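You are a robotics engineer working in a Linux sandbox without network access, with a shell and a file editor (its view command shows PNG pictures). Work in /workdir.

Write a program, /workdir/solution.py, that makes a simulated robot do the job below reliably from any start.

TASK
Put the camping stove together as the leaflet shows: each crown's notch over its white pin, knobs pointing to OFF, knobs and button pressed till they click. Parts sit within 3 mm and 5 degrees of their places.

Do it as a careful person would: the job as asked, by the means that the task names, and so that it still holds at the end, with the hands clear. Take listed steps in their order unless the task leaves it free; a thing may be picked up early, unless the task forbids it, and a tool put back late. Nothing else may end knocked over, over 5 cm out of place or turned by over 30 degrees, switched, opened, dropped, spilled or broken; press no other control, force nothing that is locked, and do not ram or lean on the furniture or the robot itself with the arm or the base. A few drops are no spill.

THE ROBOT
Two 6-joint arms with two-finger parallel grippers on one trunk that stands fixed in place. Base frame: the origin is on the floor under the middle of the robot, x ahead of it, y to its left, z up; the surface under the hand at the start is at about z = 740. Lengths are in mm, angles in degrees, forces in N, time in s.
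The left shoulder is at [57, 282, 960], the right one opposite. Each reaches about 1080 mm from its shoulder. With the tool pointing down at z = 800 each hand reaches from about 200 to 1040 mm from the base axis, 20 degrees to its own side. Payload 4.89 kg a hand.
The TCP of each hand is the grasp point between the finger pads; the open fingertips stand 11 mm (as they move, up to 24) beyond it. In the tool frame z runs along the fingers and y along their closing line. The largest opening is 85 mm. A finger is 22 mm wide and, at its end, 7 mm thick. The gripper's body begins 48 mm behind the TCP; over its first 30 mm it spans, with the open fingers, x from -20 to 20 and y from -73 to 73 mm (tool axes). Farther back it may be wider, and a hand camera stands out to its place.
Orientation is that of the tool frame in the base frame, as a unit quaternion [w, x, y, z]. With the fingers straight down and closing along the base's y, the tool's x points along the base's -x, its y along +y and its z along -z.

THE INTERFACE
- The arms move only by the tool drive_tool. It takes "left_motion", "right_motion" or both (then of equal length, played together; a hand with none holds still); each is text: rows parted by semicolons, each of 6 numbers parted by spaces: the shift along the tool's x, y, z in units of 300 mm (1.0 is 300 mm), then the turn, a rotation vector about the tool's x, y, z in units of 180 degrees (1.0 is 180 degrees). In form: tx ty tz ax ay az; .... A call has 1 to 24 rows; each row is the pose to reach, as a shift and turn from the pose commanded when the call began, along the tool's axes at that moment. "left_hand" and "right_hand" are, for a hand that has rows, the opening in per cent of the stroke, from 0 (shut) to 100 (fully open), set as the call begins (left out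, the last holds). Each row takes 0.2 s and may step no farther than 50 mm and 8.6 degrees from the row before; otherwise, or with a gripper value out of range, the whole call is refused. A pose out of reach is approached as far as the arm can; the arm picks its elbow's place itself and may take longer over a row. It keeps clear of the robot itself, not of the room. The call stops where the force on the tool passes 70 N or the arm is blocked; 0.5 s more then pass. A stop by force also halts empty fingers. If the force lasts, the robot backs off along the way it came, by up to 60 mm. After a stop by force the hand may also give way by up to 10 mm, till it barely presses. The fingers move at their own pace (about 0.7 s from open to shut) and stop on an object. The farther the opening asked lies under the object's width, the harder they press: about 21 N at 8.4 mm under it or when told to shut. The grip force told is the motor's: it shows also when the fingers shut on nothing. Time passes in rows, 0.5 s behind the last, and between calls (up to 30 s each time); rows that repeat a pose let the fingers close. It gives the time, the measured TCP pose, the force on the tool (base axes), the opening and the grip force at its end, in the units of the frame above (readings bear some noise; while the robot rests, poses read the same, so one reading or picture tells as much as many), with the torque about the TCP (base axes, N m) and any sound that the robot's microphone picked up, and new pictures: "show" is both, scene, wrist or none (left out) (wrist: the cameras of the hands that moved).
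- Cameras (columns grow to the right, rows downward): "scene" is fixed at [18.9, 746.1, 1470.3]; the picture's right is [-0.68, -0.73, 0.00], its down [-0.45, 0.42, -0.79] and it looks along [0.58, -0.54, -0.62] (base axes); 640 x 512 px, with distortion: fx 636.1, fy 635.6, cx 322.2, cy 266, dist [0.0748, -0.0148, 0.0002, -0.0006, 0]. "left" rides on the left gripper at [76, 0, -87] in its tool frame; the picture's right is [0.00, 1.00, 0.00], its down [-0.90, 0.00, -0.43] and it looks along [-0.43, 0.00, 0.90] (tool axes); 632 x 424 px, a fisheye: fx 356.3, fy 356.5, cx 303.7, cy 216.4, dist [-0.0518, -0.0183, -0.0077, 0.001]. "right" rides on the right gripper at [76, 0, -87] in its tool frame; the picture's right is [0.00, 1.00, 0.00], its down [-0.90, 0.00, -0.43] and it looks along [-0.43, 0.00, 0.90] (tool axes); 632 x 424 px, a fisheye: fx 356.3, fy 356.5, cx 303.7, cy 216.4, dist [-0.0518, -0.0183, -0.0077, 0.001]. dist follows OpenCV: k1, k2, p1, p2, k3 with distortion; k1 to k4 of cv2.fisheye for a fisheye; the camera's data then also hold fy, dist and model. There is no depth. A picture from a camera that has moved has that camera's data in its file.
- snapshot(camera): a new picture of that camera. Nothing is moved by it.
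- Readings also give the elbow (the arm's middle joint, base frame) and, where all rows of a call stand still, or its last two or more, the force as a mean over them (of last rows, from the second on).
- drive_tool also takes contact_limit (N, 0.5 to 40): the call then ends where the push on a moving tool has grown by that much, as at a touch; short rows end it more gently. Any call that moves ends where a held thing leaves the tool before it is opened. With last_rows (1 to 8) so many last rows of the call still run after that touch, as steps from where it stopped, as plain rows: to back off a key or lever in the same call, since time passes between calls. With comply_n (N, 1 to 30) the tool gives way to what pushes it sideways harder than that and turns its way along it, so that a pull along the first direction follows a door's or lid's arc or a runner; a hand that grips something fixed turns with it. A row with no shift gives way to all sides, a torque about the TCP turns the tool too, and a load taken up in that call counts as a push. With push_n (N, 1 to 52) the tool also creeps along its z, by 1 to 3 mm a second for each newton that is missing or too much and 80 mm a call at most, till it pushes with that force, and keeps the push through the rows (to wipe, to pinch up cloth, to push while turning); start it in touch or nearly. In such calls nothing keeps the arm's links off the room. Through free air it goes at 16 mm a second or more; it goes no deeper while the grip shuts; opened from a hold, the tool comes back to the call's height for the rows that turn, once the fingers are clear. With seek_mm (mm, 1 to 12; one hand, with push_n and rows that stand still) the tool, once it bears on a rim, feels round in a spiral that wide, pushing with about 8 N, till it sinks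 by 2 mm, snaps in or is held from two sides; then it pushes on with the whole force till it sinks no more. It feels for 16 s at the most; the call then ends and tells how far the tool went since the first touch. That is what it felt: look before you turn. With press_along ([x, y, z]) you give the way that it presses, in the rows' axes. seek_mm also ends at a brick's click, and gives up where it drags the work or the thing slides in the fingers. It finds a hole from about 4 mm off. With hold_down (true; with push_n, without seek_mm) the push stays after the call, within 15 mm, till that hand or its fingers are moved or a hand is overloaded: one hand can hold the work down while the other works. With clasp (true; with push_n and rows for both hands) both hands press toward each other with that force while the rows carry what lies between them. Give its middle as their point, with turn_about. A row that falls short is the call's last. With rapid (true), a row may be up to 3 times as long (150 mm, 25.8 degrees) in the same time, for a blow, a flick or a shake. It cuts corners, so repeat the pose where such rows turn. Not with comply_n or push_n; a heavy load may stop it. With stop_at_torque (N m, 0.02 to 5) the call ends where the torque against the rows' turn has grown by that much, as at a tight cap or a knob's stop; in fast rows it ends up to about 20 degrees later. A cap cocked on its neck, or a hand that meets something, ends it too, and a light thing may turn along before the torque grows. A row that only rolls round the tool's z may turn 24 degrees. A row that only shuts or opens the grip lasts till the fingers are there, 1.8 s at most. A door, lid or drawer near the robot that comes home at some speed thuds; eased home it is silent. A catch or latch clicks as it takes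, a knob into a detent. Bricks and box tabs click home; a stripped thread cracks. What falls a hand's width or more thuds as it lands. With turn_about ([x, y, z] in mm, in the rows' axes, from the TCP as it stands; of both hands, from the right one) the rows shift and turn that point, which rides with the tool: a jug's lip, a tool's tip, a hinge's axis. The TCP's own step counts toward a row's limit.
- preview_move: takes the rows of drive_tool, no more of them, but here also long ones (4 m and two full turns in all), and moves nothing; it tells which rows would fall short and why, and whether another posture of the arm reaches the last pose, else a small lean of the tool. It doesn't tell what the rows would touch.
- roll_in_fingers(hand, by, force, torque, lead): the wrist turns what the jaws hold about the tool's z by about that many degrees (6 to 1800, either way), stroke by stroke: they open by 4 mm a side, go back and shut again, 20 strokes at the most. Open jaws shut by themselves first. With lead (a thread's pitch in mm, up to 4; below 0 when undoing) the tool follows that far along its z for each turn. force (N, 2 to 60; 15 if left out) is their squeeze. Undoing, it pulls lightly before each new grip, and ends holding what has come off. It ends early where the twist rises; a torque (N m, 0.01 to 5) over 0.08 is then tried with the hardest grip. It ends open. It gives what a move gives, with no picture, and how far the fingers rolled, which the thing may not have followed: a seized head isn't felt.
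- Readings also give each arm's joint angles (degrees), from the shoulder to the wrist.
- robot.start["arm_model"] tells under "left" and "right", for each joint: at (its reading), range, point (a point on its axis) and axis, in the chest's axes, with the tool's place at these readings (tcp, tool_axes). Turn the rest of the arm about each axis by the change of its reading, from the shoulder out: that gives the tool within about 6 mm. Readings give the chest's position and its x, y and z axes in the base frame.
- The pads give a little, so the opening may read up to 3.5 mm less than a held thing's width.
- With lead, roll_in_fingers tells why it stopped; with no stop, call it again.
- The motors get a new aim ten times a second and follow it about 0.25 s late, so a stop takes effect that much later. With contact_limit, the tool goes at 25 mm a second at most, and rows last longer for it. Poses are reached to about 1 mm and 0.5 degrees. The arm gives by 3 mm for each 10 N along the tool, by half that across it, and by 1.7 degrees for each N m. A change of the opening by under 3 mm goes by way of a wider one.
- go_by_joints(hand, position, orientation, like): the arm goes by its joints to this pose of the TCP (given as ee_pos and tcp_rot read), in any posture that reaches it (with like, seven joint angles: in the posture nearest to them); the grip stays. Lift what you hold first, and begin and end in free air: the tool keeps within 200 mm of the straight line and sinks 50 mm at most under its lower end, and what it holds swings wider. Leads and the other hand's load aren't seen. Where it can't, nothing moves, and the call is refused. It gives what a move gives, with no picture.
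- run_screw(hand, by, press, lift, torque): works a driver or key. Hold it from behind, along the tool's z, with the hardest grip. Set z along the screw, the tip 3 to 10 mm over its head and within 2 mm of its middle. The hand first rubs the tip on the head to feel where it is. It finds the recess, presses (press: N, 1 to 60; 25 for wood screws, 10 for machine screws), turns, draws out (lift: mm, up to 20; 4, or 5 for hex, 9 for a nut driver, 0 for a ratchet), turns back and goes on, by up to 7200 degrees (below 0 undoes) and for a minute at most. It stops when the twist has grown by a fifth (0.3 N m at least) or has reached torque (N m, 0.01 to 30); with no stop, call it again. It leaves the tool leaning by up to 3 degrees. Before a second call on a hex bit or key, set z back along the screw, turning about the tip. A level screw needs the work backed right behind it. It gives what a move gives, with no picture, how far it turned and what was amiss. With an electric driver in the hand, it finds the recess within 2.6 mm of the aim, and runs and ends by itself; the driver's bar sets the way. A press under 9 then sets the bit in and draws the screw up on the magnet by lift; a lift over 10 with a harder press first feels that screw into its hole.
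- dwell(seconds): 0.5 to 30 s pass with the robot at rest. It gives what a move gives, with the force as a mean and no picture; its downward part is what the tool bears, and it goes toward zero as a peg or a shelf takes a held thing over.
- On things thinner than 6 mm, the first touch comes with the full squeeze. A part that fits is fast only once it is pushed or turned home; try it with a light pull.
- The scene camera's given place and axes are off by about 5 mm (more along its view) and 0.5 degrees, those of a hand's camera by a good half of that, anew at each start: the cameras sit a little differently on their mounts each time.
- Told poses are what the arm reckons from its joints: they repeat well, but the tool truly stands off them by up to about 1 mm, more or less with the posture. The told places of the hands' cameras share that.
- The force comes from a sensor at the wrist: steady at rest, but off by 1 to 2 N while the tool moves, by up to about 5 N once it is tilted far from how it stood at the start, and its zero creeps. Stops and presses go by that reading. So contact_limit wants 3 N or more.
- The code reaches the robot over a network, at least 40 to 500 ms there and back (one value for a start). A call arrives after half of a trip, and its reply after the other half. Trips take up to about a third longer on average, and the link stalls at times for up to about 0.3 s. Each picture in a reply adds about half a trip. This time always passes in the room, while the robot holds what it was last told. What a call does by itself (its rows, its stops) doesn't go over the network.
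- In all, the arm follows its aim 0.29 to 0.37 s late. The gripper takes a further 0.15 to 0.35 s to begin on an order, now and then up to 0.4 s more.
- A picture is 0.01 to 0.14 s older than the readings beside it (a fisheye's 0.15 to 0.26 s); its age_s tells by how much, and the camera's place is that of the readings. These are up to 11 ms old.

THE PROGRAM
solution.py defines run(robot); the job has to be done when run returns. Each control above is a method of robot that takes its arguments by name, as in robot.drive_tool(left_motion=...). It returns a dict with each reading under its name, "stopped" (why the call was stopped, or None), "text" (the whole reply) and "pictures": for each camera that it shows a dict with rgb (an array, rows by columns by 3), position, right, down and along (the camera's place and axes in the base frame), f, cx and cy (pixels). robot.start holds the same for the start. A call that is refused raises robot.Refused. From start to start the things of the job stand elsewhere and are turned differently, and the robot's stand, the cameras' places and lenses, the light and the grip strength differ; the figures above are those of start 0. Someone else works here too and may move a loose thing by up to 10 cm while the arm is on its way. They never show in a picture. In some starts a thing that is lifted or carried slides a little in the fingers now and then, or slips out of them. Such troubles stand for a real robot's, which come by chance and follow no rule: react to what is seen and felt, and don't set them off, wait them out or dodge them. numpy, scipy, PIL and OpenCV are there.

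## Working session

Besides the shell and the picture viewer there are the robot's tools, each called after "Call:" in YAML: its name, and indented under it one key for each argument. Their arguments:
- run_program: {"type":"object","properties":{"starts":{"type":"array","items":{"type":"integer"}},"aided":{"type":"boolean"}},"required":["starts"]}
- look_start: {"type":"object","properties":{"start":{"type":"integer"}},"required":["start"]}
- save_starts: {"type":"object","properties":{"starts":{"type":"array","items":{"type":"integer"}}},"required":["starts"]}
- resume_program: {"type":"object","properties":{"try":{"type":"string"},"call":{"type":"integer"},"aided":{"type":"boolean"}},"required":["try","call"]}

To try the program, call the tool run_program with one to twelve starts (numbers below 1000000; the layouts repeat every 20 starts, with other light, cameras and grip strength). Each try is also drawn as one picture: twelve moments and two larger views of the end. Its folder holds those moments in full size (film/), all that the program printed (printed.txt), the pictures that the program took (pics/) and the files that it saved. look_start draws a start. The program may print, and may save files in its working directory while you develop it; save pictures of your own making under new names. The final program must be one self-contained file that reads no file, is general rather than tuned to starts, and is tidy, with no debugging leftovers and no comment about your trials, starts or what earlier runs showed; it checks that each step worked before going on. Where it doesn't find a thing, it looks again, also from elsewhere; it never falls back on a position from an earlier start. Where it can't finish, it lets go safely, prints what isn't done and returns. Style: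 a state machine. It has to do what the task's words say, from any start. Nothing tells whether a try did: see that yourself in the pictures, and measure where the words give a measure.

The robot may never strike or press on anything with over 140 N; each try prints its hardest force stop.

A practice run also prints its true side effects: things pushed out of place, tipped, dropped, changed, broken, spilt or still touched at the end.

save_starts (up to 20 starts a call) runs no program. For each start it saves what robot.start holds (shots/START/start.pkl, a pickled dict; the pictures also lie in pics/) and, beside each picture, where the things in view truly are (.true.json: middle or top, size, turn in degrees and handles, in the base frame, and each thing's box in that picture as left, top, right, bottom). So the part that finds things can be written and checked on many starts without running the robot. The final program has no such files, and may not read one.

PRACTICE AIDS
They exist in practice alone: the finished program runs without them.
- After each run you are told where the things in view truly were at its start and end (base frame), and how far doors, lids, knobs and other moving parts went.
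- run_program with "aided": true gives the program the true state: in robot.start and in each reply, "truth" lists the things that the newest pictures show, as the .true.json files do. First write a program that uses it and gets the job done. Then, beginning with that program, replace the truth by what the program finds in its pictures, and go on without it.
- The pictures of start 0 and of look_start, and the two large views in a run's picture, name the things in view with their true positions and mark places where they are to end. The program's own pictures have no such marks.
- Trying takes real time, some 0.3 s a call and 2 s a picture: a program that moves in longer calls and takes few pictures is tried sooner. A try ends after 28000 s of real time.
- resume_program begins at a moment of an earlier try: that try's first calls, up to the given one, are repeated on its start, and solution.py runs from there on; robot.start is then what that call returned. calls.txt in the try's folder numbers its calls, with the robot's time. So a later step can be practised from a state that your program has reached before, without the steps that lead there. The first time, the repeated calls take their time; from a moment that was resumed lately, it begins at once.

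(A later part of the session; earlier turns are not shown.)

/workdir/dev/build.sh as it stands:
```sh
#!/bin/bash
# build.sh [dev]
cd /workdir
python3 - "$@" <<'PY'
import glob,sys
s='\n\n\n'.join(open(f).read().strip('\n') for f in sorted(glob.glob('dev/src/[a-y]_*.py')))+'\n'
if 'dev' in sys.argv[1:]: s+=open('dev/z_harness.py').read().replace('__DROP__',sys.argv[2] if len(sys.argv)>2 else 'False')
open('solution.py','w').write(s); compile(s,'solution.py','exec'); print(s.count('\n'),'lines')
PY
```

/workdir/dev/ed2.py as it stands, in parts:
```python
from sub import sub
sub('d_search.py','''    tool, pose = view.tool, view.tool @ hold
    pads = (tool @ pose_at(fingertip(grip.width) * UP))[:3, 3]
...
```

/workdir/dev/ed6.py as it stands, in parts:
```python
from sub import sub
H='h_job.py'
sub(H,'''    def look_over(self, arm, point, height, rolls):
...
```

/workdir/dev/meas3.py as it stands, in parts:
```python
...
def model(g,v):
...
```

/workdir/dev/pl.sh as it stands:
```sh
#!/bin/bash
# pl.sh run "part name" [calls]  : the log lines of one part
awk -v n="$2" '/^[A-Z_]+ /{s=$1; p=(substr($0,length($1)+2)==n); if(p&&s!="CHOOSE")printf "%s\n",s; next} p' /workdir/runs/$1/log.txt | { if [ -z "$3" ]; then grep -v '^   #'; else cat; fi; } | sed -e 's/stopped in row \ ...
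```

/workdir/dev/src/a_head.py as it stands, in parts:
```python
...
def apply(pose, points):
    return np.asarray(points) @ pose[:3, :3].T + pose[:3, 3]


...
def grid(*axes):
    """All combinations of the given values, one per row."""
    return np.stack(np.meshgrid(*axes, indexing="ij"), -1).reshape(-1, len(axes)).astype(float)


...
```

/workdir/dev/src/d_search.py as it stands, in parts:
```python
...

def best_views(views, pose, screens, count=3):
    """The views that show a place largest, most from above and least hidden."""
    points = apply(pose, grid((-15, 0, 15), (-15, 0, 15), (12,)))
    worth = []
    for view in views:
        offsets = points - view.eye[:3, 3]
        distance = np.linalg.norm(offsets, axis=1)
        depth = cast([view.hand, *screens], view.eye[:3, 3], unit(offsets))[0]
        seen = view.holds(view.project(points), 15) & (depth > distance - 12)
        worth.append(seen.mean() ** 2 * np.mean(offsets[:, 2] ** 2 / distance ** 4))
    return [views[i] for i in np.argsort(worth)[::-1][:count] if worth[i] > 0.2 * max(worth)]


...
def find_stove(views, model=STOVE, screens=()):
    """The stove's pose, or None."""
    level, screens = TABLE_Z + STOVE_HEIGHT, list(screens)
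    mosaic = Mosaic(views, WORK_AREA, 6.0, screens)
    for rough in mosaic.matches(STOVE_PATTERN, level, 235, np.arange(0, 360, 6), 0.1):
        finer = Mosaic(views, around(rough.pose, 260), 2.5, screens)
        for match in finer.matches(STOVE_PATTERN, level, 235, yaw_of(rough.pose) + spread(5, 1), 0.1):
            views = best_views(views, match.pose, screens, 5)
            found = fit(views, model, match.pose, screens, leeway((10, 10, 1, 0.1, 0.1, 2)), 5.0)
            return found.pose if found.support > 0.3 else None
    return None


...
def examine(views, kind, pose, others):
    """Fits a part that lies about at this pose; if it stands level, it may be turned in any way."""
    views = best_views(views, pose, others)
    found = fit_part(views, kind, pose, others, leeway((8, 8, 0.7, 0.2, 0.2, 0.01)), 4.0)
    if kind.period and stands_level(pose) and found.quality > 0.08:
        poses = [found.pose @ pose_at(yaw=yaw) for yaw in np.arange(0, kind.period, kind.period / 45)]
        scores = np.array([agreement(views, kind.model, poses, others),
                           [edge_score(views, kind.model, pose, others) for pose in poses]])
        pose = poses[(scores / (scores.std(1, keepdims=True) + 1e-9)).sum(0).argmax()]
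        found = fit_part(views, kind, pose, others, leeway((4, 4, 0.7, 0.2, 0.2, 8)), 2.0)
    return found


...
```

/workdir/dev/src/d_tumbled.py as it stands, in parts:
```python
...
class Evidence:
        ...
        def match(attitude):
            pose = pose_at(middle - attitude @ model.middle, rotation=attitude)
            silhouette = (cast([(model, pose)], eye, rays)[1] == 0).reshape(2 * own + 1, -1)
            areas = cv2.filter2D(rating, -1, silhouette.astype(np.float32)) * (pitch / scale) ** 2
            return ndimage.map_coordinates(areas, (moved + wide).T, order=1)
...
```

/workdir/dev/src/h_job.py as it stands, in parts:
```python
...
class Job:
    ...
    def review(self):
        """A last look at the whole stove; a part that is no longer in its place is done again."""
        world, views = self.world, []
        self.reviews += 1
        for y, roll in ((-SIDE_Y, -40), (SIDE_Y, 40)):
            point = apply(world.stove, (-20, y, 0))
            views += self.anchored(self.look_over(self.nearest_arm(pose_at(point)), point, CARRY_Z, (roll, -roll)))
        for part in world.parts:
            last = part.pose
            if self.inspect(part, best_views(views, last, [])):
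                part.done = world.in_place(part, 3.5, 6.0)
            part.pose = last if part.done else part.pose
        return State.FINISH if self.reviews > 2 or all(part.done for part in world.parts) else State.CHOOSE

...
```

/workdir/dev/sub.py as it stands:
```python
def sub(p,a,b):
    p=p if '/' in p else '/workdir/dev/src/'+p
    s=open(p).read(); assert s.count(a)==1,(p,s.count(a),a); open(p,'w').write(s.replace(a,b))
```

Call:
run_program:
  starts: [5,11]
  aided: true

```text
start 5: the program ran to its end; ended at 1296 s after 260 calls; force stops 0; side effects: none; picture: runs/018_start5/film.png
truly, at the start (base frame, mm): camping stove middle [732.0, 130.0, 782.0], turned -90.0 degrees; drip dish middle [933.0, 512.0, 748.0], turned 108.0 degrees; pan support middle [594.0, 545.0, 765.0], turned 155.0 degrees; large burner crown middle [516.0, 236.0, 750.0], turned -77.0 degrees; large burner cover middle [977.0, -168.0, 747.0], turned -17.0 degrees; drip dish middle [812.0, -310.0, 748.0], turned -170.0 degrees; pan support middle [664.0, -262.0, 765.0], turned 92.0 degrees; small burner crown middle [454.0, -142.0, 750.0], turned -173.0 degrees; small burner cover middle [751.0, 373.0, 747.0], turned -135.0 degrees; stove knob middle [793.0, 450.0, 753.0], turned -32.0 degrees; stove knob middle [542.0, -77.0, 753.0], turned -20.0 degrees; igniter button middle [935.0, -90.0, 749.0], turned 108.0 degrees; sprouting dome middle [693.0, 710.0, 758.0], turned 90.0 degrees; lamp post middle [808.0, 745.0, 831.0], turned -90.0 degrees
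truly, at the end (base frame, mm): camping stove middle [732.0, 130.0, 782.0], turned -90.0 degrees; drip dish middle [758.0, 225.0, 810.0], turned 93.0 degrees; pan support middle [757.0, 225.0, 827.0], turned 99.0 degrees; large burner crown middle [757.0, 224.0, 817.0], turned -90.0 degrees; large burner cover middle [757.0, 225.0, 829.0], turned 13.0 degrees; drip dish middle [757.0, 35.0, 810.0], turned -139.0 degrees; pan support middle [664.0, -262.0, 765.0], turned 92.0 degrees; small burner crown middle [757.0, 35.0, 817.0], turned -91.0 degrees; small burner cover middle [757.0, 35.0, 829.0], turned -106.0 degrees; stove knob middle [793.0, 450.0, 753.0], turned -32.0 degrees; stove knob middle [542.0, -77.0, 753.0], turned -20.0 degrees; igniter button middle [935.0, -90.0, 749.0], turned 108.0 degrees; sprouting dome middle [618.0, 710.0, 758.0], turned 90.0 degrees
Not done: left pan support, right pan support, left knob, right knob, igniter button.
calls 260 {'search': 11, 'study': 11, 'approach': 19, 'grasp': 8, 'align': 13, 'set_down': 0}

start 11: the program ran to its end; ended at 1262 s after 264 calls; force stops 0; side effects: none; picture: runs/018_start11/film.png
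truly, at the start (base frame, mm): camping stove middle [644.0, 100.0, 782.0], turned 10.0 degrees; drip dish middle [931.0, 579.0, 748.0], turned 9.0 degrees; pan support middle [518.0, 508.0, 765.0], turned 9.0 degrees; large burner crown middle [703.0, 406.0, 750.0], turned 23.0 degrees; large burner cover middle [707.0, -139.0, 747.0], turned 98.0 degrees; drip dish middle [807.0, -264.0, 748.0], turned -172.0 degrees; pan support middle [615.0, -308.0, 765.0], turned -166.0 degrees; small burner crown middle [796.0, -157.0, 750.0], turned -69.0 degrees; small burner cover middle [880.0, 422.0, 747.0], turned 70.0 degrees; stove knob middle [815.0, 315.0, 753.0], turned 27.0 degrees; stove knob middle [933.0, -162.0, 753.0], turned 157.0 degrees; igniter button middle [546.0, -108.0, 749.0], turned 93.0 degrees; sprouting dome middle [618.0, 710.0, 758.0], turned 90.0 degrees; sprouting dome middle [693.0, 710.0, 758.0], turned 90.0 degrees
truly, at the end (base frame, mm): camping stove middle [644.0, 100.0, 782.0], turned 10.0 degrees; drip dish middle [734.0, 140.0, 810.0], turned -23.0 degrees; pan support middle [518.0, 508.0, 765.0], turned 9.0 degrees; large burner crown middle [547.0, 109.0, 817.0], turned 10.0 degrees; large burner cover middle [546.0, 110.0, 829.0], turned 122.0 degrees; drip dish middle [546.0, 109.0, 810.0], turned -128.0 degrees; pan support middle [547.0, 109.0, 827.0], turned -162.0 degrees; small burner crown middle [734.0, 140.0, 817.0], turned 11.0 degrees; small burner cover middle [734.0, 140.0, 829.0], turned 55.0 degrees; stove knob middle [815.0, 315.0, 753.0], turned 27.0 degrees; stove knob middle [933.0, -162.0, 753.0], turned 157.0 degrees; igniter button middle [546.0, -108.0, 749.0], turned 93.0 degrees; sprouting dome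 middle [618.0, 710.0, 758.0], turned 90.0 degrees
Not done: left pan support, right pan support, left knob, right knob, igniter button.
calls 264 {'search': 11, 'study': 11, 'approach': 19, 'grasp': 8, 'align': 13, 'set_down': 0}
```

```bash
cd /workdir/dev; python3 sm.py '018*'; bash pl.sh 018_start5 "left pan support" | head -40; for p in "left drip dish" "right drip dish" "large crown" "small crown" "large cover" "small cover"; do echo "== $p"; bash pl.sh 018_start5 "$p" | cut -c1-150; done
```

```text
018_start11 left drip dish: agc[stove]lclsrk; right drip dish: agcls[far]rkagclsrk; large crown: agcls[yaw](M7.3)lsrk; small crown: agcls[far](M8.7)lsrk; large cover: agcls[far](M5.8)lsrk; small cover: agc[stove]lclsrk; left pan support: agcls[yaw]rka?y(t0/0)a?y(t0/0)a?y(t0/0)a?y(t0/0)a?y(t0/0)a?y(t0/0)a?y(t0/0)a?y(t0/0)a?y(t0/0)a?y(t0/0)a?y(t0/0)F
018_start5 left drip dish: agc[stove]lclsrk; right drip dish: agcls[far]rkagclsrk; large crown: agcls[yaw](M3.3)lsrk; small crown: agcls[far](M9.1)lsrk; large cover: agcls[far](M5.6)lsrk; small cover: agc[stove]lclsrk; left pan support: agcls[yaw]rka?y(t0/0)a?y(t0/0)a?y(t0/0)a?y(t0/0)a?y(t0/0)a?y(t0/0)a?y(t0/0)a?y(t0/0)a?y(t0/0)a?y(t0/0)a?y(t0/0)F
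APPROACH  examine pan support [594.3 544.4 740.1] sup 0.76 q 0.71 n 272 err[ 0.3 -0.6 0.1] yaw -0.4 tilt 0.2/0
GRASP CARRY ALIGN  hold sup 0.88 q 0.82 n 149 slid [-0.2 -0.1 0.6 -0.1 -0.8 -0. ] err[ 0.8 -0.1 1. ] yaw 0.5 tilt 0.8/0
 stove_in sup 0.78 q 0.00 n 1305 [ 0. -0.2 -0. -0. 0.1 -0.1] err[-0. -0.7 -0.3] yaw -0.2 tilt 0.2/0
 hold sup 0.86 q 0.79 n 151 slid [-0.1 0.1 0.5 0.1 -0.8 -0.1] err[-0.2 -0.1 1.7] yaw 0.6 tilt 0.3/1
 stove_in sup 0.80 q 0.00 n 1079 [ 0.1 -0.1 -0.1 -0. 0.1 -0.1] err[ 0.1 -0.6 -0.3] yaw -0.2 tilt 0.1/0
SEAT  FAULT yaw
RELEASE  left 1.2 [-0.2 -0.1 -0.1]
CHECK  stove_in sup 0.84 q 0.00 n 1472 [ 0.2 -0.2 0. -0.1 0.1 -0.1] err[ 0.1 -0.7 -0.2] yaw -0.2 tilt 0.2/0
 inspect left pan support 1 sup 0.83 q 0.74 n 245 [-0.1 -0.3 0.2 0.2 -0. 9. ] err[ 0. -0.9 -0.2] yaw -0.1 tilt 0.1/0
 stove_in sup 0.73 q 0.00 n 1397 [-0.1 -0. -0.2 -0. 0.1 -0. ] err[-0.1 -0.6 -0.5] yaw -0.1 tilt 0.1/0
 stove_in sup 0.83 q 0.00 n 1007 [ 0.6 0.6 -0.2 -0. 0.1 0.1] err[ 0.5 0. -0.4] yaw -0.0 tilt 0.1/0
 inspect left pan support 3 sup 0.89 q 0.76 n 921 [-0.1 -0.3 0.3 0.1 -0.1 9. ] err[ 0. -0.9 -0.1] yaw -0.1 tilt 0.1/0
 plan left pitch 0 w 4.8 seating True cost 0.1 lean 0 slant 0 [757. 224.1 801.9]
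APPROACH  examine pan support [757. 224.1 801.9] sup 0.00 q 0.00 n 0 err[ 0. -0.9 -0.1] yaw -0.1 tilt 0.0/0
SEARCH STUDY  study 4 sup 0.74 q 0.65 n 1162 at [34.9 95. 25. ] tilt 0 TRUE (array([ 0.1, -0.6, -0.4]), 0)
 cpu 32
 plan left pitch 0 w 4.8 seating True cost 0.3 lean 0 slant 0 [757.1 224.5 802.1]
APPROACH  examine pan support [757.1 224.5 802.1] sup 0.00 q 0.00 n 0 err[ 0.1 -0.5 0.1] yaw -0.2 tilt 0.0/0
SEARCH STUDY  study 4 sup 0.78 q 0.69 n 1218 at [35. 95.2 25.2] tilt 0 TRUE (array([ 0.1, -0.3, -0.1]), 0)
 cpu 39
 plan left pitch 0 w 4.8 seating True cost 0.4 lean 0 slant 0 [757.1 224.6 802.3]
APPROACH  examine pan support [757.1 224.6 802.3] sup 0.00 q 0.00 n 0 err[ 0.1 -0.4 0.3] yaw -0.1 tilt 0.0/0
SEARCH STUDY  study 4 sup 0.77 q 0.67 n 1210 at [34.9 95.1 25.2] tilt 0 TRUE (array([ 0.1, -0.5, -0.1]), 0)
 cpu 33
 plan left pitch 0 w 4.8 seating True cost 0.5 lean 0 slant 0 [757. 224.5 802.3]
APPROACH  examine pan support [757. 224.5 802.3] sup 0.00 q 0.00 n 0 err[ 0. -0.5 0.3] yaw -0.2 tilt 0.0/0
SEARCH STUDY  study 4 sup 0.75 q 0.65 n 1174 at [34.8 95.1 25.3] tilt 0 TRUE (array([-0.1, -0.4, -0.1]), 0)
 cpu 32
 plan left pitch 0 w 4.8 seating True cost 0.8 lean 0 slant 0 [756.9 224.6 802.4]
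APPROACH  examine pan support [756.9 224.6 802.4] sup 0.00 q 0.00 n 0 err[-0.1 -0.4 0.4] yaw -0.2 tilt 0.0/0
SEARCH STUDY  study 4 sup 0.77 q 0.67 n 1209 at [34.9 95. 25.2] tilt 0 TRUE (array([-0. , -0.5, -0.1]), 0)
 cpu 37
 plan right pitch 10 w 4.8 seating True cost 0.9 lean 10 slant 0 [757. 224.5 802.3]
APPROACH  examine pan support [757. 224.5 802.3] sup 0.00 q 0.00 n 0 err[-0. -0.5 0.3] yaw -0.1 tilt 0.0/0
SEARCH STUDY  study 4 sup 0.78 q 0.68 n 1216 at [34.9 95.3 25.2] tilt 0 TRUE (array([ 0.1, -0.3, -0.2]), 0)
 cpu 39
 plan left pitch 0 w 4.8 seating True cost 1.1 lean 0 slant 0 [757.1 224.7 802.3]
APPROACH  examine pan support [757.1 224.7 802.3] sup 0.00 q 0.00 n 0 err[ 0.1 -0.3 0.3] yaw -0.2 tilt 0.0/0
SEARCH STUDY  study 4 sup 0.77 q 0.67 n 1186 at [34.8 95.2 25.1] tilt 0 TRUE (array([-0.1, -0.4, -0.3]), 0)
 cpu 38
== left drip dish
APPROACH  examine drip dish [933.1 512. 739.5] sup 0.71 q 0.62 n 318 err[ 0.1 0. -0.5] yaw 0.0 tilt 0.1/0
GRASP CARRY  FAULT stove
ALIGN  hold sup 0.58 q 0.45 n 197 slid [-0.3 0.2 0.4 -0.2 0.1 -0. ] err[ 1. -0.2 -0.3] yaw 0.0 tilt 0.2/0
 stove_in sup 0.02 q 0.00 n 8 [-1.2 -0.3 0. 0. 0. 0. ] err[-40.9 44. 0.1] yaw 11.8 tilt 0.0/0
CARRY ALIGN  hold sup 0.67 q 0.54 n 229 slid [-0.3 0.4 0.1 -0.3 0.2 -0. ] err[ 0.6 -0.1 -0.1] yaw 0.0 tilt 0.2/0
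 stove_in sup 0.98 q 0.00 n 412 [0.5 0.5 0. 0. 0. 0.1] err[ 0.5 -0.4 -0.2] yaw -0.1 tilt 0.0/0
 hold sup 0.70 q 0.54 n 243 slid [-0.3 0.4 -0. -0.4 0.1 -0. ] err[ 0.7 -0.2 -0.6] yaw 0.0 tilt 0.2/0
 stove_in sup 0.95 q 0.00 n 241 [ 0.3 0.5 0.2 0. 0. -0. ] err[ 0.3 -0.4 -0. ] yaw -0.2 tilt 0.0/0
SEAT RELEASE  left -0.7 [-0.1 0.2 0.5]
CHECK  stove_in sup 0.88 q 0.00 n 470 [ 0.5 0.5 -0.6 -0.1 0. 0.1] err[ 0.5 -0.5 -0.8] yaw -0.1 tilt 0.1/0
 inspect left drip dish 1 sup 0.67 q 0.57 n 297 [ 0.4 -0.1 0.2 -0.1 -0.1 -15.2] err[-0.3 -1.1 0. ] yaw 0.0 tilt 0.1/0
 plan right pitch 0 w 4.4 seating True cost 0.2 lean 0 slant 0 [ 811.8 -310. 739. ]

== right drip dish
APPROACH  examine drip dish [ 812.7 -310.2 740.2] sup 0.70 q 0.64 n 326 err[ 0.7 -0.2 0.2] yaw 0.0 tilt 0.1/0
GRASP CARRY ALIGN  hold sup 0.52 q 0.44 n 179 slid [-0.2 -0.5 -0.2 -0.9 -1.8 -0. ] err[ 2.1 -0.7 0.8] yaw 0.0 tilt 2.0/0
 stove_in sup 0.84 q 0.00 n 995 [ 0.7 0.5 1. 0. 0.1 -0.1] err[ 0.7 -0.4 0.8] yaw -0.2 tilt 0.1/0
 hold sup 0.63 q 0.50 n 217 slid [-0.3 0.7 0.1 -0.3 0.1 0. ] err[ 0.1 -0.8 2.3] yaw 0.0 tilt 2.0/2
 stove_in sup 0.87 q 0.00 n 903 [ 0.7 0.5 0.7 0. 0.1 -0. ] err[ 0.7 -0.4 0.5] yaw -0.2 tilt 0.1/0
SEAT  FAULT far
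RELEASE  left 0.7 [-0.5 0.3 2.3]
CHECK  stove_in sup 0.84 q 0.00 n 962 [ 0.8 0.8 0.6 -0.1 0. 0. ] err[ 0.8 -0.2 0.4] yaw -0.2 tilt 0.1/0
 inspect right drip dish 1 sup 0.64 q 0.56 n 301 [ 1.5 6.6 2.4 -2.8 1.3 30. ] err[ 0.3 -1.5 3.2] yaw 0.0 tilt 3.1/3
 stove_in sup 0.79 q 0.00 n 708 [ 1. 0.4 0.4 -0. 0. -0.1] err[ 1. -0.6 0.2] yaw -0.2 tilt 0.0/0
 stove_in sup 0.79 q 0.00 n 1183 [ 0.5 -0.3 0.2 -0.2 0.1 -0.1] err[ 0.5 -1.2 0. ] yaw -0.3 tilt 0.2/0
 inspect right drip dish 3 sup 0.65 q 0.59 n 1006 [ 1.4 6.6 2.8 -2.7 1.4 30. ] err[ 0.1 -1.4 3.6] yaw 0.0 tilt 3.1/3
 plan left pitch 0 w 4.4 seating True cost 1.1 lean 3 slant 0 [758.1 40.6 804.6]
APPROACH  examine drip dish [758.5 40.8 805.1] sup 0.55 q 0.45 n 252 err[ 0.5 -1.2 4.1] yaw 0.0 tilt 0.1/3
GRASP CARRY ALIGN  hold sup 0.66 q 0.54 n 237 slid [-0.6 1. 2.7 1. 0.4 -0. ] err[ 0.5 -0.3 0.6] yaw 0.0 tilt 0.8/1
 stove_in sup 0.74 q 0.00 n 771 [ 0.2 0.5 -0.3 -0.1 0. 0.1] err[ 0.2 -0.4 -0.5] yaw -0.1 tilt 0.1/0
 hold sup 0.69 q 0.53 n 249 slid [-0.6 0.9 2.8 0.9 0.4 -0. ] err[ 0. -0. -0.4] yaw 0.0 tilt 0.1/0
 stove_in sup 0.74 q 0.00 n 634 [ 0.3 0.2 -0.5 -0.1 0. 0. ] err[ 0.3 -0.7 -0.7] yaw -0.1 tilt 0.1/0
SEAT RELEASE  left 0.5 [ 0. -0.3 0.9]
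CHECK  stove_in sup 0.69 q 0.00 n 788 [ 0.2 0.6 -0.3 0. 0.1 0. ] err[ 0.2 -0.4 -0.5] yaw -0.1 tilt 0.1/0
 inspect right drip dish 1 sup 0.74 q 0.57 n 328 [-0.1 -0.3 0.1 -0.1 0. 30. ] err[-0.4 -1.3 -0.1] yaw 0.0 tilt 0.1/0
 plan left pitch 0 w 57.0 seating True cost 0.2 lean 0 slant 0 [516.2 235.9 740.4]

== large crown
APPROACH  examine large crown [515.7 236.1 740. ] sup 0.78 q 0.75 n 252 err[-0.3 0.1 0. ] yaw 0.3 tilt 0.1/0
GRASP CARRY ALIGN  hold sup 0.70 q 0.58 n 197 slid [-0.9 0.1 0. 0.7 -0.4 0. ] err[-0.1 -0.6 -0.3] yaw -0.1 tilt 0.6/0
 stove_in sup 0.70 q 0.00 n 1101 [ 0.3 0.4 -0.2 -0.1 -0. 0. ] err[ 0.3 -0.5 -0.3] yaw -0.1 tilt 0.1/0
 hold sup 0.66 q 0.57 n 187 slid [-0.8 0.3 -0. 0.8 -0.6 0.4] err[ 0.8 -0.6 -0.1] yaw -0.5 tilt 0.8/0
 stove_in sup 0.71 q 0.00 n 753 [ 0.5 0.6 0. -0.1 -0.1 0. ] err[ 0.5 -0.3 -0.2] yaw -0.1 tilt 0.1/0
SEAT  FAULT yaw
 MISS left 3.3 [ 0.8 -0. 0.5]
ALIGN  hold sup 0.60 q 0.51 n 173 slid [-3.3 0.3 0.1 1.1 8.6 -0.2] err[-1.2 -0.3 5.3] yaw -0.3 tilt 9.3/9
 stove_in sup 0.69 q 0.00 n 843 [ 0.3 0.8 -0.3 -0.1 -0. -0. ] err[ 0.3 -0.1 -0.5] yaw -0.2 tilt 0.1/0
 hold sup 0.67 q 0.56 n 193 slid [-3.3 0.3 0.1 1.1 8.5 -0.1] err[ 0.7 -0.1 -0.1] yaw -0.9 tilt 0.5/0
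 stove_in sup 0.73 q 0.00 n 747 [ 0.5 0.4 -0.2 -0.1 -0. -0. ] err[ 0.5 -0.5 -0.3] yaw -0.2 tilt 0.1/0
SEAT RELEASE  left -0.1 [-0.1 0.2 1.3]
CHECK  stove_in sup 0.71 q 0.00 n 1087 [ 0.2 0.5 -0.4 -0.1 0. -0.1] err[ 0.2 -0.5 -0.6] yaw -0.2 tilt 0.1/0
 inspect large crown 1 sup 0.74 q 0.69 n 241 [-0.2 -0.5 0.2 -0.3 -0.3 0.6] err[ 0.1 -0.5 0.1] yaw 0.5 tilt 0.4/0
 plan left pitch 0 w 45.0 seating True cost 0.4 lean 0 slant 0 [ 454.3 -142.3 739.1]

== small crown
APPROACH  examine small crown [ 453.7 -141.9 740.2] sup 0.85 q 0.80 n 216 err[-0.3 0.1 0.2] yaw 0.6 tilt 0.0/0
GRASP CARRY ALIGN  hold sup 0.72 q 0.59 n 153 slid [-0.1 -0. 0.2 -0.1 -0.3 0.4] err[ 0.9 -0.2 -0.5] yaw 0.4 tilt 0.4/0
 stove_in sup 0.78 q 0.00 n 1413 [ 0.5 0.5 -0.4 -0. 0. -0. ] err[ 0.5 -0.4 -0.6] yaw -0.2 tilt 0.0/0
 hold sup 0.67 q 0.58 n 141 slid [-0. 0. 0.1 0.1 -0.2 0.9] err[-0.3 0.2 0.1] yaw 0.4 tilt 0.2/0
 stove_in sup 0.78 q 0.00 n 1237 [ 0.3 0.9 -0.3 -0.1 -0. -0. ] err[ 0.3 -0. -0.5] yaw -0.2 tilt 0.0/0
SEAT  FAULT far
 MISS left 9.1 [0.2 0.5 0.8]
ALIGN  hold sup 0.67 q 0.59 n 143 slid [ 0. 0. 0. 0. -0.4 0.6] err[ 0. -0.2 -0.5] yaw 0.7 tilt 0.1/0
 stove_in sup 0.79 q 0.00 n 1285 [ 0.6 0.8 -0.3 -0.1 0. -0. ] err[ 0.6 -0.1 -0.5] yaw -0.2 tilt 0.1/0
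 hold sup 0.64 q 0.55 n 134 slid [ 0. 0. -0. 0.1 -0.3 0.9] err[ 0.3 -0.5 -0.6] yaw 0.4 tilt 0.2/0
 stove_in sup 0.79 q 0.00 n 1252 [ 0.5 0.7 -0.4 -0. -0. -0. ] err[ 0.5 -0.2 -0.6] yaw -0.2 tilt 0.0/0
SEAT RELEASE  left 0.1 [ 0.3 -0.2 0.9]
CHECK  stove_in sup 0.75 q 0.00 n 1432 [ 0.2 0.8 -0.1 0. 0.1 0. ] err[ 0.2 -0.1 -0.3] yaw -0.1 tilt 0.1/0
 inspect small crown 1 sup 0.77 q 0.74 n 190 [ 0.1 -0. 0.4 0.5 -0.4 1.1] err[-0.2 -1.1 0.2] yaw 1.0 tilt 0.7/0
 plan right pitch 18 w 58 seating True cost 1.7 lean 18 slant 0 [ 976.3 -168.6 739.8]

== large cover
APPROACH  examine large cover [ 977.6 -168.5 740.5] sup 0.95 q 0.85 n 124 err[ 0.6 -0.5 0.5] yaw 0.0 tilt 0.0/0
GRASP CARRY ALIGN  hold sup 0.95 q 0.89 n 98 slid [-0.2 0.2 0.5 -0.1 -0.7 0. ] err[1.7 0.5 0.3] yaw 0.0 tilt 0.8/0
 stove_in sup 0.70 q 0.00 n 939 [1.1 0.8 0.4 0.1 0. 0.1] err[ 1.2 -0.1 0.2] yaw -0.1 tilt 0.1/0
 hold sup 0.97 q 0.90 n 101 slid [-0.3 0.3 0.6 -0.1 -0.7 0. ] err[ 1.7 -0.1 1. ] yaw 0.0 tilt 0.4/1
 stove_in sup 0.69 q 0.00 n 733 [ 0.8 0.9 0.6 0. 0. -0.1] err[ 0.8 -0. 0.4] yaw -0.3 tilt 0.1/0
SEAT  FAULT far
 MISS left 5.6 [0. 0.4 1.5]
ALIGN  hold sup 0.94 q 0.86 n 98 slid [-0.1 0.3 0.7 -0.2 -1.4 0. ] err[1.4 0.8 0.5] yaw 0.0 tilt 0.5/0
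 stove_in sup 0.69 q 0.00 n 799 [ 0.9 0.9 0.3 0.1 0.1 -0. ] err[ 0.9 -0. 0.1] yaw -0.2 tilt 0.1/0
 hold sup 0.97 q 0.90 n 101 slid [-0. 0.2 0.5 -0.1 -1.3 -0. ] err[ 1.6 -0. 0.2] yaw 0.0 tilt 0.2/1
 stove_in sup 0.70 q 0.00 n 762 [ 1. 1. 0.4 0. 0. -0. ] err[1. 0.1 0.2] yaw -0.2 tilt 0.1/0
SEAT RELEASE  left 0.1 [-0.1 0.1 1.6]
CHECK  stove_in sup 0.75 q 0.00 n 940 [ 1.1 0.9 0.3 0.1 0. -0. ] err[ 1.1 -0.1 0.1] yaw -0.2 tilt 0.1/0
 inspect large cover 1 sup 0.94 q 0.83 n 124 [-0.3 0. 0.1 0.2 0.3 30.1] err[-0. -1. -0.1] yaw 0.0 tilt 0.4/0
 plan left pitch 0 w 46 seating True cost 0.7 lean 0 slant 0 [750.8 372. 739.3]

== small cover
APPROACH  examine small cover [750.7 371.9 739.4] sup 0.57 q 0.44 n 59 err[-0.3 -1.1 -0.6] yaw 0.0 tilt 0.0/0
GRASP CARRY  FAULT stove
ALIGN  hold sup 0.96 q 0.92 n 73 slid [-0. -0.2 -0.1 -0.4 -0.5 -0. ] err[ 0.5 -1.1 -1.1] yaw 0.0 tilt 0.6/0
 stove_in sup 0.03 q 0.00 n 35 [-0.2 0.3 -0. 0. -0. 0.1] err[-40. 44.5 -0.2] yaw 11.9 tilt 0.0/0
CARRY ALIGN  hold sup 1.00 q 0.97 n 77 slid [ 0.1 -0. -0.3 -0.2 -0.4 -0. ] err[-0. -1. -0.5] yaw 0.0 tilt 0.4/1
 stove_in sup 0.74 q 0.00 n 908 [ 0.1 -0.2 -0.2 -0.1 0.1 -0.2] err[ 0.1 -0.8 -0.4] yaw -0.3 tilt 0.2/0
 hold sup 0.96 q 0.93 n 74 slid [ 0.1 -0. -0.3 -0.1 -0.4 -0. ] err[-0.4 -0.9 -0.6] yaw 0.0 tilt 0.5/0
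 stove_in sup 0.75 q 0.00 n 838 [ 0. -0.2 -0.3 -0.1 0.2 -0.2] err[-0. -0.7 -0.5] yaw -0.3 tilt 0.2/0
SEAT RELEASE  left -0.2 [ 0.1 -0.1 0.8]
CHECK  stove_in sup 0.71 q 0.00 n 919 [-0.1 -0. -0.4 -0.1 0.1 -0.1] err[-0.1 -0.6 -0.6] yaw -0.2 tilt 0.2/0
 inspect small cover 1 sup 0.88 q 0.84 n 90 [ 0.2 -0.2 -0.8 -0.7 0.4 29.7] err[-0. -0.8 -0.9] yaw 0.0 tilt 0.9/0
 plan left pitch 0 w 4.8 seating True cost 0.3 lean 0 slant 0 [594.2 544.1 739.8]
```

```bash
cd /workdir/dev; python3 - <<'E'
from sub import sub
sub('d_search.py','''def best_views(views, pose, screens, count=3):
    """The views that show a place largest, most from above and least hidden."""
    points = apply(pose, grid((-15, 0, 15), (-15, 0, 15), (12,)))
''','''def best_views(views, model, pose, screens, count=3):
    """The views that show the top of a thing largest, most from above and least hidden."""
    points = apply(pose, grid((-15, 0, 15), (-15, 0, 15), model.high[2:]))
''')
sub('d_search.py',"if worth[i] > 0.2 * max(worth)]","if worth[i] >= 0.2 * max(worth)]")
sub('d_search.py',"best_views(views, match.pose, screens, 5)","best_views(views, model, match.pose, screens, 5)")
sub('d_search.py',"views = best_views(views, pose, others)","views = best_views(views, kind.model, pose, others)")
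sub('h_job.py',"best_views(views, last, [])","best_views(views, part.kind.model, last, [])")
E
cd ..; bash dev/build.sh dev "{'left pan support':['yaw'],'right pan support':['far'],'left knob':['yaw','noclick'],'right knob':['offset','offset'],'igniter button':['stove','noclick']}"
```

```text
2073 lines
```

Call:
run_program:
  starts: [5,11]
  aided: true

```text
start 5: the program ran to its end; ended at 703 s after 226 calls; force stops 0; side effects: none; picture: runs/019_start5/film.png
truly, at the start (base frame, mm): camping stove middle [732.0, 130.0, 782.0], turned -90.0 degrees; drip dish middle [933.0, 512.0, 748.0], turned 108.0 degrees; pan support middle [594.0, 545.0, 765.0], turned 155.0 degrees; large burner crown middle [516.0, 236.0, 750.0], turned -77.0 degrees; large burner cover middle [977.0, -168.0, 747.0], turned -17.0 degrees; drip dish middle [812.0, -310.0, 748.0], turned -170.0 degrees; pan support middle [664.0, -262.0, 765.0], turned 92.0 degrees; small burner crown middle [454.0, -142.0, 750.0], turned -173.0 degrees; small burner cover middle [751.0, 373.0, 747.0], turned -135.0 degrees; stove knob middle [793.0, 450.0, 753.0], turned -32.0 degrees; stove knob middle [542.0, -77.0, 753.0], turned -20.0 degrees; igniter button middle [935.0, -90.0, 749.0], turned 108.0 degrees; sprouting dome middle [693.0, 710.0, 758.0], turned 90.0 degrees; lamp post middle [808.0, 745.0, 831.0], turned -90.0 degrees
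truly, at the end (base frame, mm): camping stove middle [732.0, 130.0, 782.0], turned -90.0 degrees; drip dish middle [758.0, 224.0, 810.0], turned 93.0 degrees; pan support middle [758.0, 225.0, 827.0], turned 90.0 degrees; large burner crown middle [758.0, 225.0, 817.0], turned -89.0 degrees; large burner cover middle [757.0, 225.0, 829.0], turned 14.0 degrees; drip dish middle [757.0, 36.0, 810.0], turned -140.0 degrees; pan support middle [757.0, 34.0, 827.0], turned 90.0 degrees; small burner crown middle [757.0, 34.0, 817.0], turned -91.0 degrees; small burner cover middle [756.0, 35.0, 829.0], turned -106.0 degrees; stove knob middle [637.0, 225.0, 817.0], turned -90.0 degrees; stove knob middle [637.0, 35.0, 817.0], turned -89.0 degrees; igniter button middle [637.0, 130.0, 813.0], turned 122.0 degrees; sprouting dome middle [618.0, 710.0, 758.0], turned 90.0 degrees
The stove is put together.
calls 226 {'search': 0, 'study': 0, 'approach': 13, 'grasp': 13, 'align': 16, 'set_down': 0}

start 11: the program ran to its end; ended at 864 s after 290 calls; force stops 0; side effects: none; picture: runs/019_start11/film.png
truly, at the start (base frame, mm): camping stove middle [644.0, 100.0, 782.0], turned 10.0 degrees; drip dish middle [931.0, 579.0, 748.0], turned 9.0 degrees; pan support middle [518.0, 508.0, 765.0], turned 9.0 degrees; large burner crown middle [703.0, 406.0, 750.0], turned 23.0 degrees; large burner cover middle [707.0, -139.0, 747.0], turned 98.0 degrees; drip dish middle [807.0, -264.0, 748.0], turned -172.0 degrees; pan support middle [615.0, -308.0, 765.0], turned -166.0 degrees; small burner crown middle [796.0, -157.0, 750.0], turned -69.0 degrees; small burner cover middle [880.0, 422.0, 747.0], turned 70.0 degrees; stove knob middle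 [815.0, 315.0, 753.0], turned 27.0 degrees; stove knob middle [933.0, -162.0, 753.0], turned 157.0 degrees; igniter button middle [546.0, -108.0, 749.0], turned 93.0 degrees; sprouting dome middle [618.0, 710.0, 758.0], turned 90.0 degrees; sprouting dome middle [693.0, 710.0, 758.0], turned 90.0 degrees
truly, at the end (base frame, mm): camping stove middle [644.0, 100.0, 782.0], turned 9.0 degrees; drip dish middle [734.0, 141.0, 810.0], turned -28.0 degrees; pan support middle [734.0, 141.0, 827.0], turned -80.0 degrees; large burner crown middle [546.0, 110.0, 817.0], turned 9.0 degrees; large burner cover middle [547.0, 110.0, 829.0], turned 123.0 degrees; drip dish middle [547.0, 109.0, 810.0], turned -132.0 degrees; pan support middle [546.0, 110.0, 827.0], turned -171.0 degrees; small burner crown middle [734.0, 141.0, 817.0], turned 10.0 degrees; small burner cover middle [733.0, 141.0, 829.0], turned 50.0 degrees; stove knob middle [566.0, -9.0, 817.0], turned 9.0 degrees; stove knob middle [754.0, 22.0, 817.0], turned 9.0 degrees; igniter button middle [660.0, 6.0, 813.0], turned 158.0 degrees; sprouting dome middle [618.0, 710.0, 758.0], turned 90.0 degrees
The stove is put together.
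calls 290 {'search': 3, 'study': 2, 'approach': 16, 'grasp': 16, 'align': 17, 'set_down': 1}
```

```bash
cd /workdir/dev; python3 sm.py '019*'; for p in "left knob" "right knob" "igniter button"; do echo "== $p"; bash pl.sh 019_start5 "$p" c | grep -v stove_in | cut -c1-150 | tail -n +8; done
```

```text
019_start11 left pan support: agcls[yaw]rkagclsrk; right pan support: agcls[far](M15.5)lsrk; left knob: agcls[yaw]p[noclick]rkagc(heard: pop)lsprk; right knob: agcls[offset]p(M10.0)ls[offset]prk; igniter button: ag?agc[stove]lclsp[noclick]rk?y(t86/86)agcdr?y(t1/0)agclsprkRF
019_start5 left pan support: agcls[yaw]rkagclsrk; right pan support: agcls[far](M16.0)lsrk; left knob: agcls[yaw]p[noclick]rkagc(heard: pop)lsprk; right knob: agcls[offset]p(M11.2)ls[offset]p(STOP#202)rk; igniter button: agc[stove]lclsp[noclick]rkRF
== left knob
ALIGN  hold sup 0.95 q 0.87 n 112 slid [-0.2 0.1 -0.4 0.2 0.3 0.8] err[ 0. 0.3 -0.5] yaw -0.8 tilt 0.2/0
 #152 t487 l rows 6 {'show': 'wrist'} [637.2 224. 868. ] F [ 0. 0. -0.5] op 12.1 
 hold sup 1.00 q 0.93 n 114 slid [ 0.1 0.1 -0.5 0.2 -0.3 0.5] err[ 0.6 0. -0. ] yaw -1.0 tilt 0.9/0
SEAT  FAULT yaw
 #153 t490 l rows 4 [638.1 225. 864.4] F [-0.2 -0. -0.3] op 12.1 
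 #154 t494 l rows 14 {'contact_limit': 5.0} [637.5 224.9 841.9] F [-1.4 0.8 -2.4] op 12.1 ['heard: snap', 'touch@14
 #155 t495 l rows 3 [637.6 225. 841.9] F [-0.7 0.5 -3.4] op 12.1 
PRESS  FAULT noclick
RELEASE  left 0.3 [-0.5 0.5 -3.1]
 #156 t496 l rows 2 [637.6 225. 841.9] F [-0.3 0.3 -3.5] op 12.1 
 #157 t498 l rows 5 {'left_hand': 30} [637.4 224.8 842.9] F [-0.1 -0.1 -0.9] op 26.1 
 #158 t501 l rows 7 {'show': 'wrist'} [637.2 224.7 902.3] F [-0.3 -0. -0.3] op 26.1 
 inspect left knob 1 sup 0.97 q 0.92 n 168 [ 0.7 -0.3 -1.4 -1. 0.1 9.3] err[ 1.3 -0.9 -1.4] yaw -1.0 tilt 1.0/0
 #159 t506 l rows 14 {'left_hand': 100.0, 'show': 'wrist'} [637.8 224.9 933.1] F [-0.3 -0. -0.6] op 84.6 
 #160 t511 l rows 21 {'left_hand': 100.0, 'show': 'wrist'} [637.4 225. 933.6] F [-0.2 0.2 -0.6] op 85.0 
 inspect left knob 3 sup 0.88 q 0.81 n 448 [ 0.2 -0.2 -0.3 -0.6 0.2 8.9] err[ 0.7 -0.7 -0.3] yaw -1.3 tilt 0.6/0
 cpu 3
 plan left pitch 0 w 12 seating True cost 0.0 lean 1 slant 0 [637.7 224.3 803.7]
APPROACH  #161 t516 l rows 10 {'left_hand': 32, 'show': 'wrist'} [637.5 224.8 902.7] F [-0.1 -0.1 -0. ] op 28.1 
 examine knob [637.6 224.7 803.9] sup 0.87 q 0.83 n 153 err[ 0.6 -0.3 -0.1] yaw -0.1 tilt 0.1/0
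GRASP  #162 t518 l rows 1 [637.3 224.7 887.2] F [-0.3 0. -0.2] op 28.1 
 #163 t521 l rows 14 {'contact_limit': 5.0} [637.7 224.8 843. ] F [-0.1 -0.1 0.1] op 28.1 
 #164 t524 l rows 5 {'left_hand': 0.0} [637.7 225. 843. ] F [-0.2 0.7 0.2] op 12.1 
CARRY  #165 t526 l rows 4 [637.8 224.8 902.9] F [-0.2 0. -0.9] op 12.1 ['heard: pop']
 #166 t527 l rows 5 {'show': 'wrist'} [637.7 224.4 901.9] F [-0.1 -0.1 -0.5] op 12.1 
ALIGN  hold sup 0.96 q 0.87 n 114 slid [ 0.2 0. 0.9 0.2 -0.1 -0. ] err[ 0.5 0.3 -0.5] yaw -0.2 tilt 0.2/0
 #167 t531 l rows 6 {'show': 'wrist'} [637.3 224.3 869.2] F [ 0.1 -0.1 -0.3] op 12.1 
 hold sup 0.99 q 0.92 n 114 slid [ 0.7 0.1 0.7 0.3 -0.8 0.1] err[ 0.4 -0.7 0. ] yaw -0.3 tilt 1.1/0
SEAT  #168 t534 l rows 3 [638.3 225.4 866.1] F [-0.2 -0.1 -0.2] op 12.1 
 #169 t537 l rows 14 {'contact_limit': 5.0} [637.8 224.8 843.1] F [-0.7 0.4 -0.4] op 12.1 ['heard: snap', 'touch@14
 #170 t539 l rows 3 [637.8 224.8 843.2] F [-0.3 0.4 -1.9] op 12.1 
PRESS  #171 t541 l rows 5 [637.8 224.8 843.2] F [-0.5 0.2 2.2] op 12.1 
 #172 t543 l rows 5 [637.8 224.8 843.1] F [-1.6 0.5 6.8] op 12.1 
RELEASE  left 0.3 [-1.4 0.6 7. ]
 #173 t544 l rows 2 [637.8 224.8 843.1] F [-0.4 0.3 2.5] op 12.1 
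 #174 t546 l rows 5 {'left_hand': 30} [637.9 224.6 841.9] F [-0. 0.1 0.3] op 26.1 
 #175 t549 l rows 7 {'show': 'wrist'} [637.5 224.8 902. ] F [-0.2 -0.1 -0.6] op 26.1 
 inspect left knob 1 sup 0.94 q 0.88 n 163 [ 0.2 -0.2 -0.7 -0.5 0.7 0. ] err[ 0.8 -0.8 -0.7] yaw -0.2 tilt 0.8/0
 plan right pitch 0 w 12 seating True cost 0.9 lean 0 slant 0 [542.6 -77.7 739.5]

== right knob
 #182 t572 r rows 16 {'show': 'wrist'} [636.6 35.4 903. ] F [-0.7 -0.1 -0. ] op 12.1 
ALIGN  hold sup 0.97 q 0.90 n 117 slid [-1. 0.3 0.8 -0.1 0.3 0.6] err[ 0.5 -0.3 -0.3] yaw -0.8 tilt 0.2/0
 #183 t576 r rows 6 {'show': 'wrist'} [635.9 34.2 870.4] F [-0.3 -0.1 0.2] op 12.1 
 hold sup 0.93 q 0.87 n 111 slid [-0.4 0.1 0.3 -0.3 -0.4 0.1] err[ 0.7 -0.5 0.6] yaw 0.2 tilt 0.6/0
SEAT  FAULT offset
 #184 t578 r rows 3 [639.3 37. 865.7] F [-0.4 -0.1 -0. ] op 12.1 
 #185 t581 r rows 14 {'contact_limit': 5.0} [639. 37. 854.8] F [-0.3 -0.1 1.2] op 12.1 ['touch@9
 #186 t583 r rows 3 [639. 36.9 854.8] F [-0.3 -0.2 0.5] op 12.1 
PRESS  #187 t584 r rows 5 [639.1 37.5 854.7] F [-1.1 -0.4 4.2] op 12.1 
 #188 t586 r rows 5 [639.4 37.6 854.5] F [-1.8 -0.8 8.1] op 12.1 
 #189 t588 r rows 5 [639.4 37.7 854.5] F [-0.8 -1. 11.9] op 12.1 
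 #190 t590 r rows 5 [639.4 37.8 854.4] F [-1.3 -1.3 15.9] op 12.1 
 left 11.0 [-0.9 -1.2 15.9]
 #191 t592 r rows 2 [639.3 37.7 854.6] F [ 0.4 -0.4 4.1] op 12.1 
 MISS left 11.2 [ 0.8 -0.3 4.1]
 #192 t594 r rows 7 {'show': 'wrist'} [639. 37.1 877.7] F [-0.6 -0.1 -0.7] op 12.1 
ALIGN  hold sup 0.88 q 0.83 n 106 slid [-0.7 0.3 0.5 0.1 -0.1 0.8] err[0.2 0.3 0.7] yaw -1.0 tilt 0.8/1
 #193 t597 r rows 4 {'show': 'wrist'} [636.3 33.7 869.9] F [-0.4 0.1 -0.1] op 12.1 
 hold sup 0.94 q 0.88 n 112 slid [-0.4 0.3 0.3 0.1 -0.5 0.8] err[1. 0. 0.1] yaw -1.2 tilt 0.5/0
SEAT  FAULT offset
 #194 t600 r rows 3 [639.5 37.4 866.1] F [-0.6 -0.1 0.1] op 12.1 
 #195 t602 r rows 14 {'contact_limit': 5.0} [639.1 37.2 854.9] F [-0.5 0.1 1.6] op 12.1 ['touch@9
 #196 t604 r rows 3 [639. 37.2 854.9] F [-0.5 0.1 0.9] op 12.1 
PRESS  #197 t606 r rows 5 [639.2 36.8 854.8] F [-0.8 0.1 4.4] op 12.1 
 #198 t608 r rows 5 [639.5 37. 854.7] F [-1.2 -0.3 8.2] op 12.1 
 #199 t609 r rows 5 [639.4 37.1 854.6] F [-0.5 -0.3 11.9] op 12.1 
 #200 t611 r rows 5 [639.4 37.3 854.6] F [-1. -0.8 15.9] op 12.1 
 left 11.4 [-0.5 -0.7 15.8]
 #201 t613 r rows 2 [639.2 36.8 854.8] F [0.4 1.4 4.3] op 12.1 
 #202 t617 r rows 3 {'push_n': 12.0, 'seek_mm': 4, 'press_along': [np.float64(-0), np.float64(-0), np.float64(0)]} [636.9 34.9 842.9] F [-1.9 -0.4 6.4
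RELEASE  left -0.3 [-1.4 -0.3 6.4]
 #203 t618 r rows 2 [636.9 34.9 842.9] F [ 0.2 0.6 -4.9] op 12.1 
 #204 t621 r rows 5 {'right_hand': 30} [636.9 34.9 842.9] F [-0.2 0.1 0.2] op 26.1 
 #205 t623 r rows 7 {'show': 'wrist'} [636.9 34.5 905.1] F [-0.6 -0.1 -0.1] op 26.1 
 inspect right knob 1 sup 0.97 q 0.92 n 170 [ 0.5 -0. -0.9 -0.2 -0.5 0.7] err[ 0.4 -0.6 -0.8] yaw -0.5 tilt 0.6/0
 plan right pitch 10 w 21 seating True cost 1.6 lean 10 slant 0 [935.3 -90.8 739.8]

== igniter button
 #211 t643 r rows 21 {'show': 'wrist'} [598.4 152.6 895.2] F [-0.8 0.1 0.4] op 20.3 
ALIGN  hold sup 0.96 q 0.47 n 44 slid [ 1.6 0.2 -0.8 0.1 -2.7 -0. ] err[ 0.5 -0.5 0.6] yaw 0.0 tilt 2.5/0
 #212 t647 r rows 10 {'show': 'wrist'} [ 660.7 152.7 1079.5] F [-1. -0.4 0.5] op 20.3 
 cpu 4
CARRY  #213 t653 r rows 10 {'show': 'wrist'} [637.4 127.1 895.9] F [-0.3 0.5 -0.1] op 20.3 
ALIGN  hold sup 0.98 q 0.45 n 45 slid [ 1.4 0.3 -0.7 0.1 -2.7 -0. ] err[-0.1 -1.3 1.1] yaw 0.0 tilt 0.2/3
 #214 t656 r rows 6 {'show': 'wrist'} [636.5 127.1 861.3] F [-0.5 0.4 0.3] op 20.3 
 hold sup 1.00 q 0.43 n 46 slid [ 1.5 0.3 -0.7 0. -2.9 0. ] err[-0. -0.3 1.5] yaw 0.0 tilt 0.1/3
SEAT  #215 t659 r rows 3 [637.6 127.4 858.2] F [-0.5 0.2 0.3] op 20.3 
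 #216 t663 r rows 14 {'contact_limit': 5.0} [637. 127.1 835.5] F [ 0.1 -0.2 0.6] op 20.3 ['heard: snap', 'touch@14
 #217 t664 r rows 3 [637. 127. 835.5] F [-0.2 -0.3 0.3] op 20.3 
PRESS  FAULT noclick
RELEASE  left -0.2 [ 0.2 -0.5 -0. ]
 #218 t665 r rows 2 [636.9 126.9 835.6] F [-0.5 -0.8 0.2] op 20.3 
 #219 t668 r rows 5 {'right_hand': 40.0} [636.9 126.9 835.6] F [-0.4 -0.1 0. ] op 33.9 
 #220 t670 r rows 7 {'show': 'wrist'} [636. 127.5 896.4] F [-0.6 0.1 0.2] op 33.9 
 inspect igniter button 1 sup 0.87 q 0.78 n 71 [-0.1 -0.2 -0.1 0.4 0.6 15. ] err[ 0.3 -0.9 0.6] yaw 0.0 tilt 0.6/0
REVIEW  #221 t676 r rows 20 [ 399.8 -540. 1079.8] F [-1.1 -0.7 -0.1] op 33.9 
 #222 t682 l rows 19 {'left_hand': 100.0, 'show': 'wrist'} [701.4 33.7 949.6] F [ 0.2 -0.5 -0.1] op 85.0 
 #223 t686 l rows 14 {'left_hand': 100.0, 'show': 'wrist'} [702.8 34.9 949.6] F [-0.2 0.1 -0.1] op 85.0 
 #224 t691 l rows 10 {'left_hand': 100.0, 'show': 'wrist'} [701.7 223.6 950. ] F [-0. 0.3 -0.2] op 85.0 
 #225 t694 l rows 13 {'left_hand': 100.0, 'show': 'wrist'} [703.3 224.2 949.9] F [-0.2 0.1 -0.2] op 85.0 
 inspect left drip dish 2 sup 0.73 q 0.66 n 527 [ 0.6 -0.5 -0. 0. -0. -15.1] err[ 0.3 -0.6 0.6] yaw 0.0 tilt 0.1/0
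 inspect right drip dish 3 sup 0.71 q 0.64 n 785 [-0. 0.9 -0.5 -0.3 -0. 30. ] err[-0. -1.2 0.4] yaw 0.0 tilt 0.4/0
 inspect large crown 2 sup 0.82 q 0.79 n 124 [ 0.9 0.1 0.3 0.7 -2.4 2.2] err[ 0.6 -1. 0.9] yaw 1.0 tilt 2.6/0
 inspect small crown 3 sup 0.82 q 0.76 n 139 [ 0.4 -0.2 0.1 0.2 -2.5 -2.7] err[ 0.4 -0.3 1. ] yaw -1.9 tilt 2.5/0
 inspect large cover 2 sup 0.74 q 0.66 n 174 [-0.1 -0.3 -0.4 0.1 0.3 30.1] err[ 0.5 -1.4 0.3] yaw 0.0 tilt 0.3/0
 inspect small cover 3 sup 0.93 q 0.87 n 280 [-0.5 -0.1 -0.6 0.5 0. 30.1] err[ 0.5 -1.2 0.3] yaw 0.0 tilt 0.4/0
 inspect left pan support 2 sup 0.83 q 0.74 n 629 [ 0.6 -0.2 -0.2 0. -0.1 0.2] err[ 0.3 -1.2 0.5] yaw -0.0 tilt 0.1/0
 inspect right pan support 3 sup 0.82 q 0.74 n 920 [ 0.8 -0.3 -0.5 0.1 0. 0.2] err[ 0.9 -0.4 0.4] yaw -0.0 tilt 0.1/0
 inspect left knob 3 sup 0.82 q 0.74 n 429 [ 0.1 -0.1 -0.4 -0.2 -0.4 -0.2] err[ 0.8 -0.8 0.2] yaw -0.4 tilt 0.5/0
 inspect right knob 2 sup 0.82 q 0.72 n 278 [-0.1 -0.2 -0.4 -0.6 0.5 0.4] err[-0. -0.8 0.4] yaw -0.8 tilt 0.8/0
 inspect igniter button 3 sup 0.98 q 0.86 n 192 [ 0.1 -0. -0.3 0.2 -0.2 15. ] err[ 0.4 -0.7 0.4] yaw 0.0 tilt 0.3/0
 cpu 7
FINISH  #226 t702 l rows 14 [ 401.4 541.2 1079.7] F [-0.7 0.5 -0.1] op 85.0 
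```

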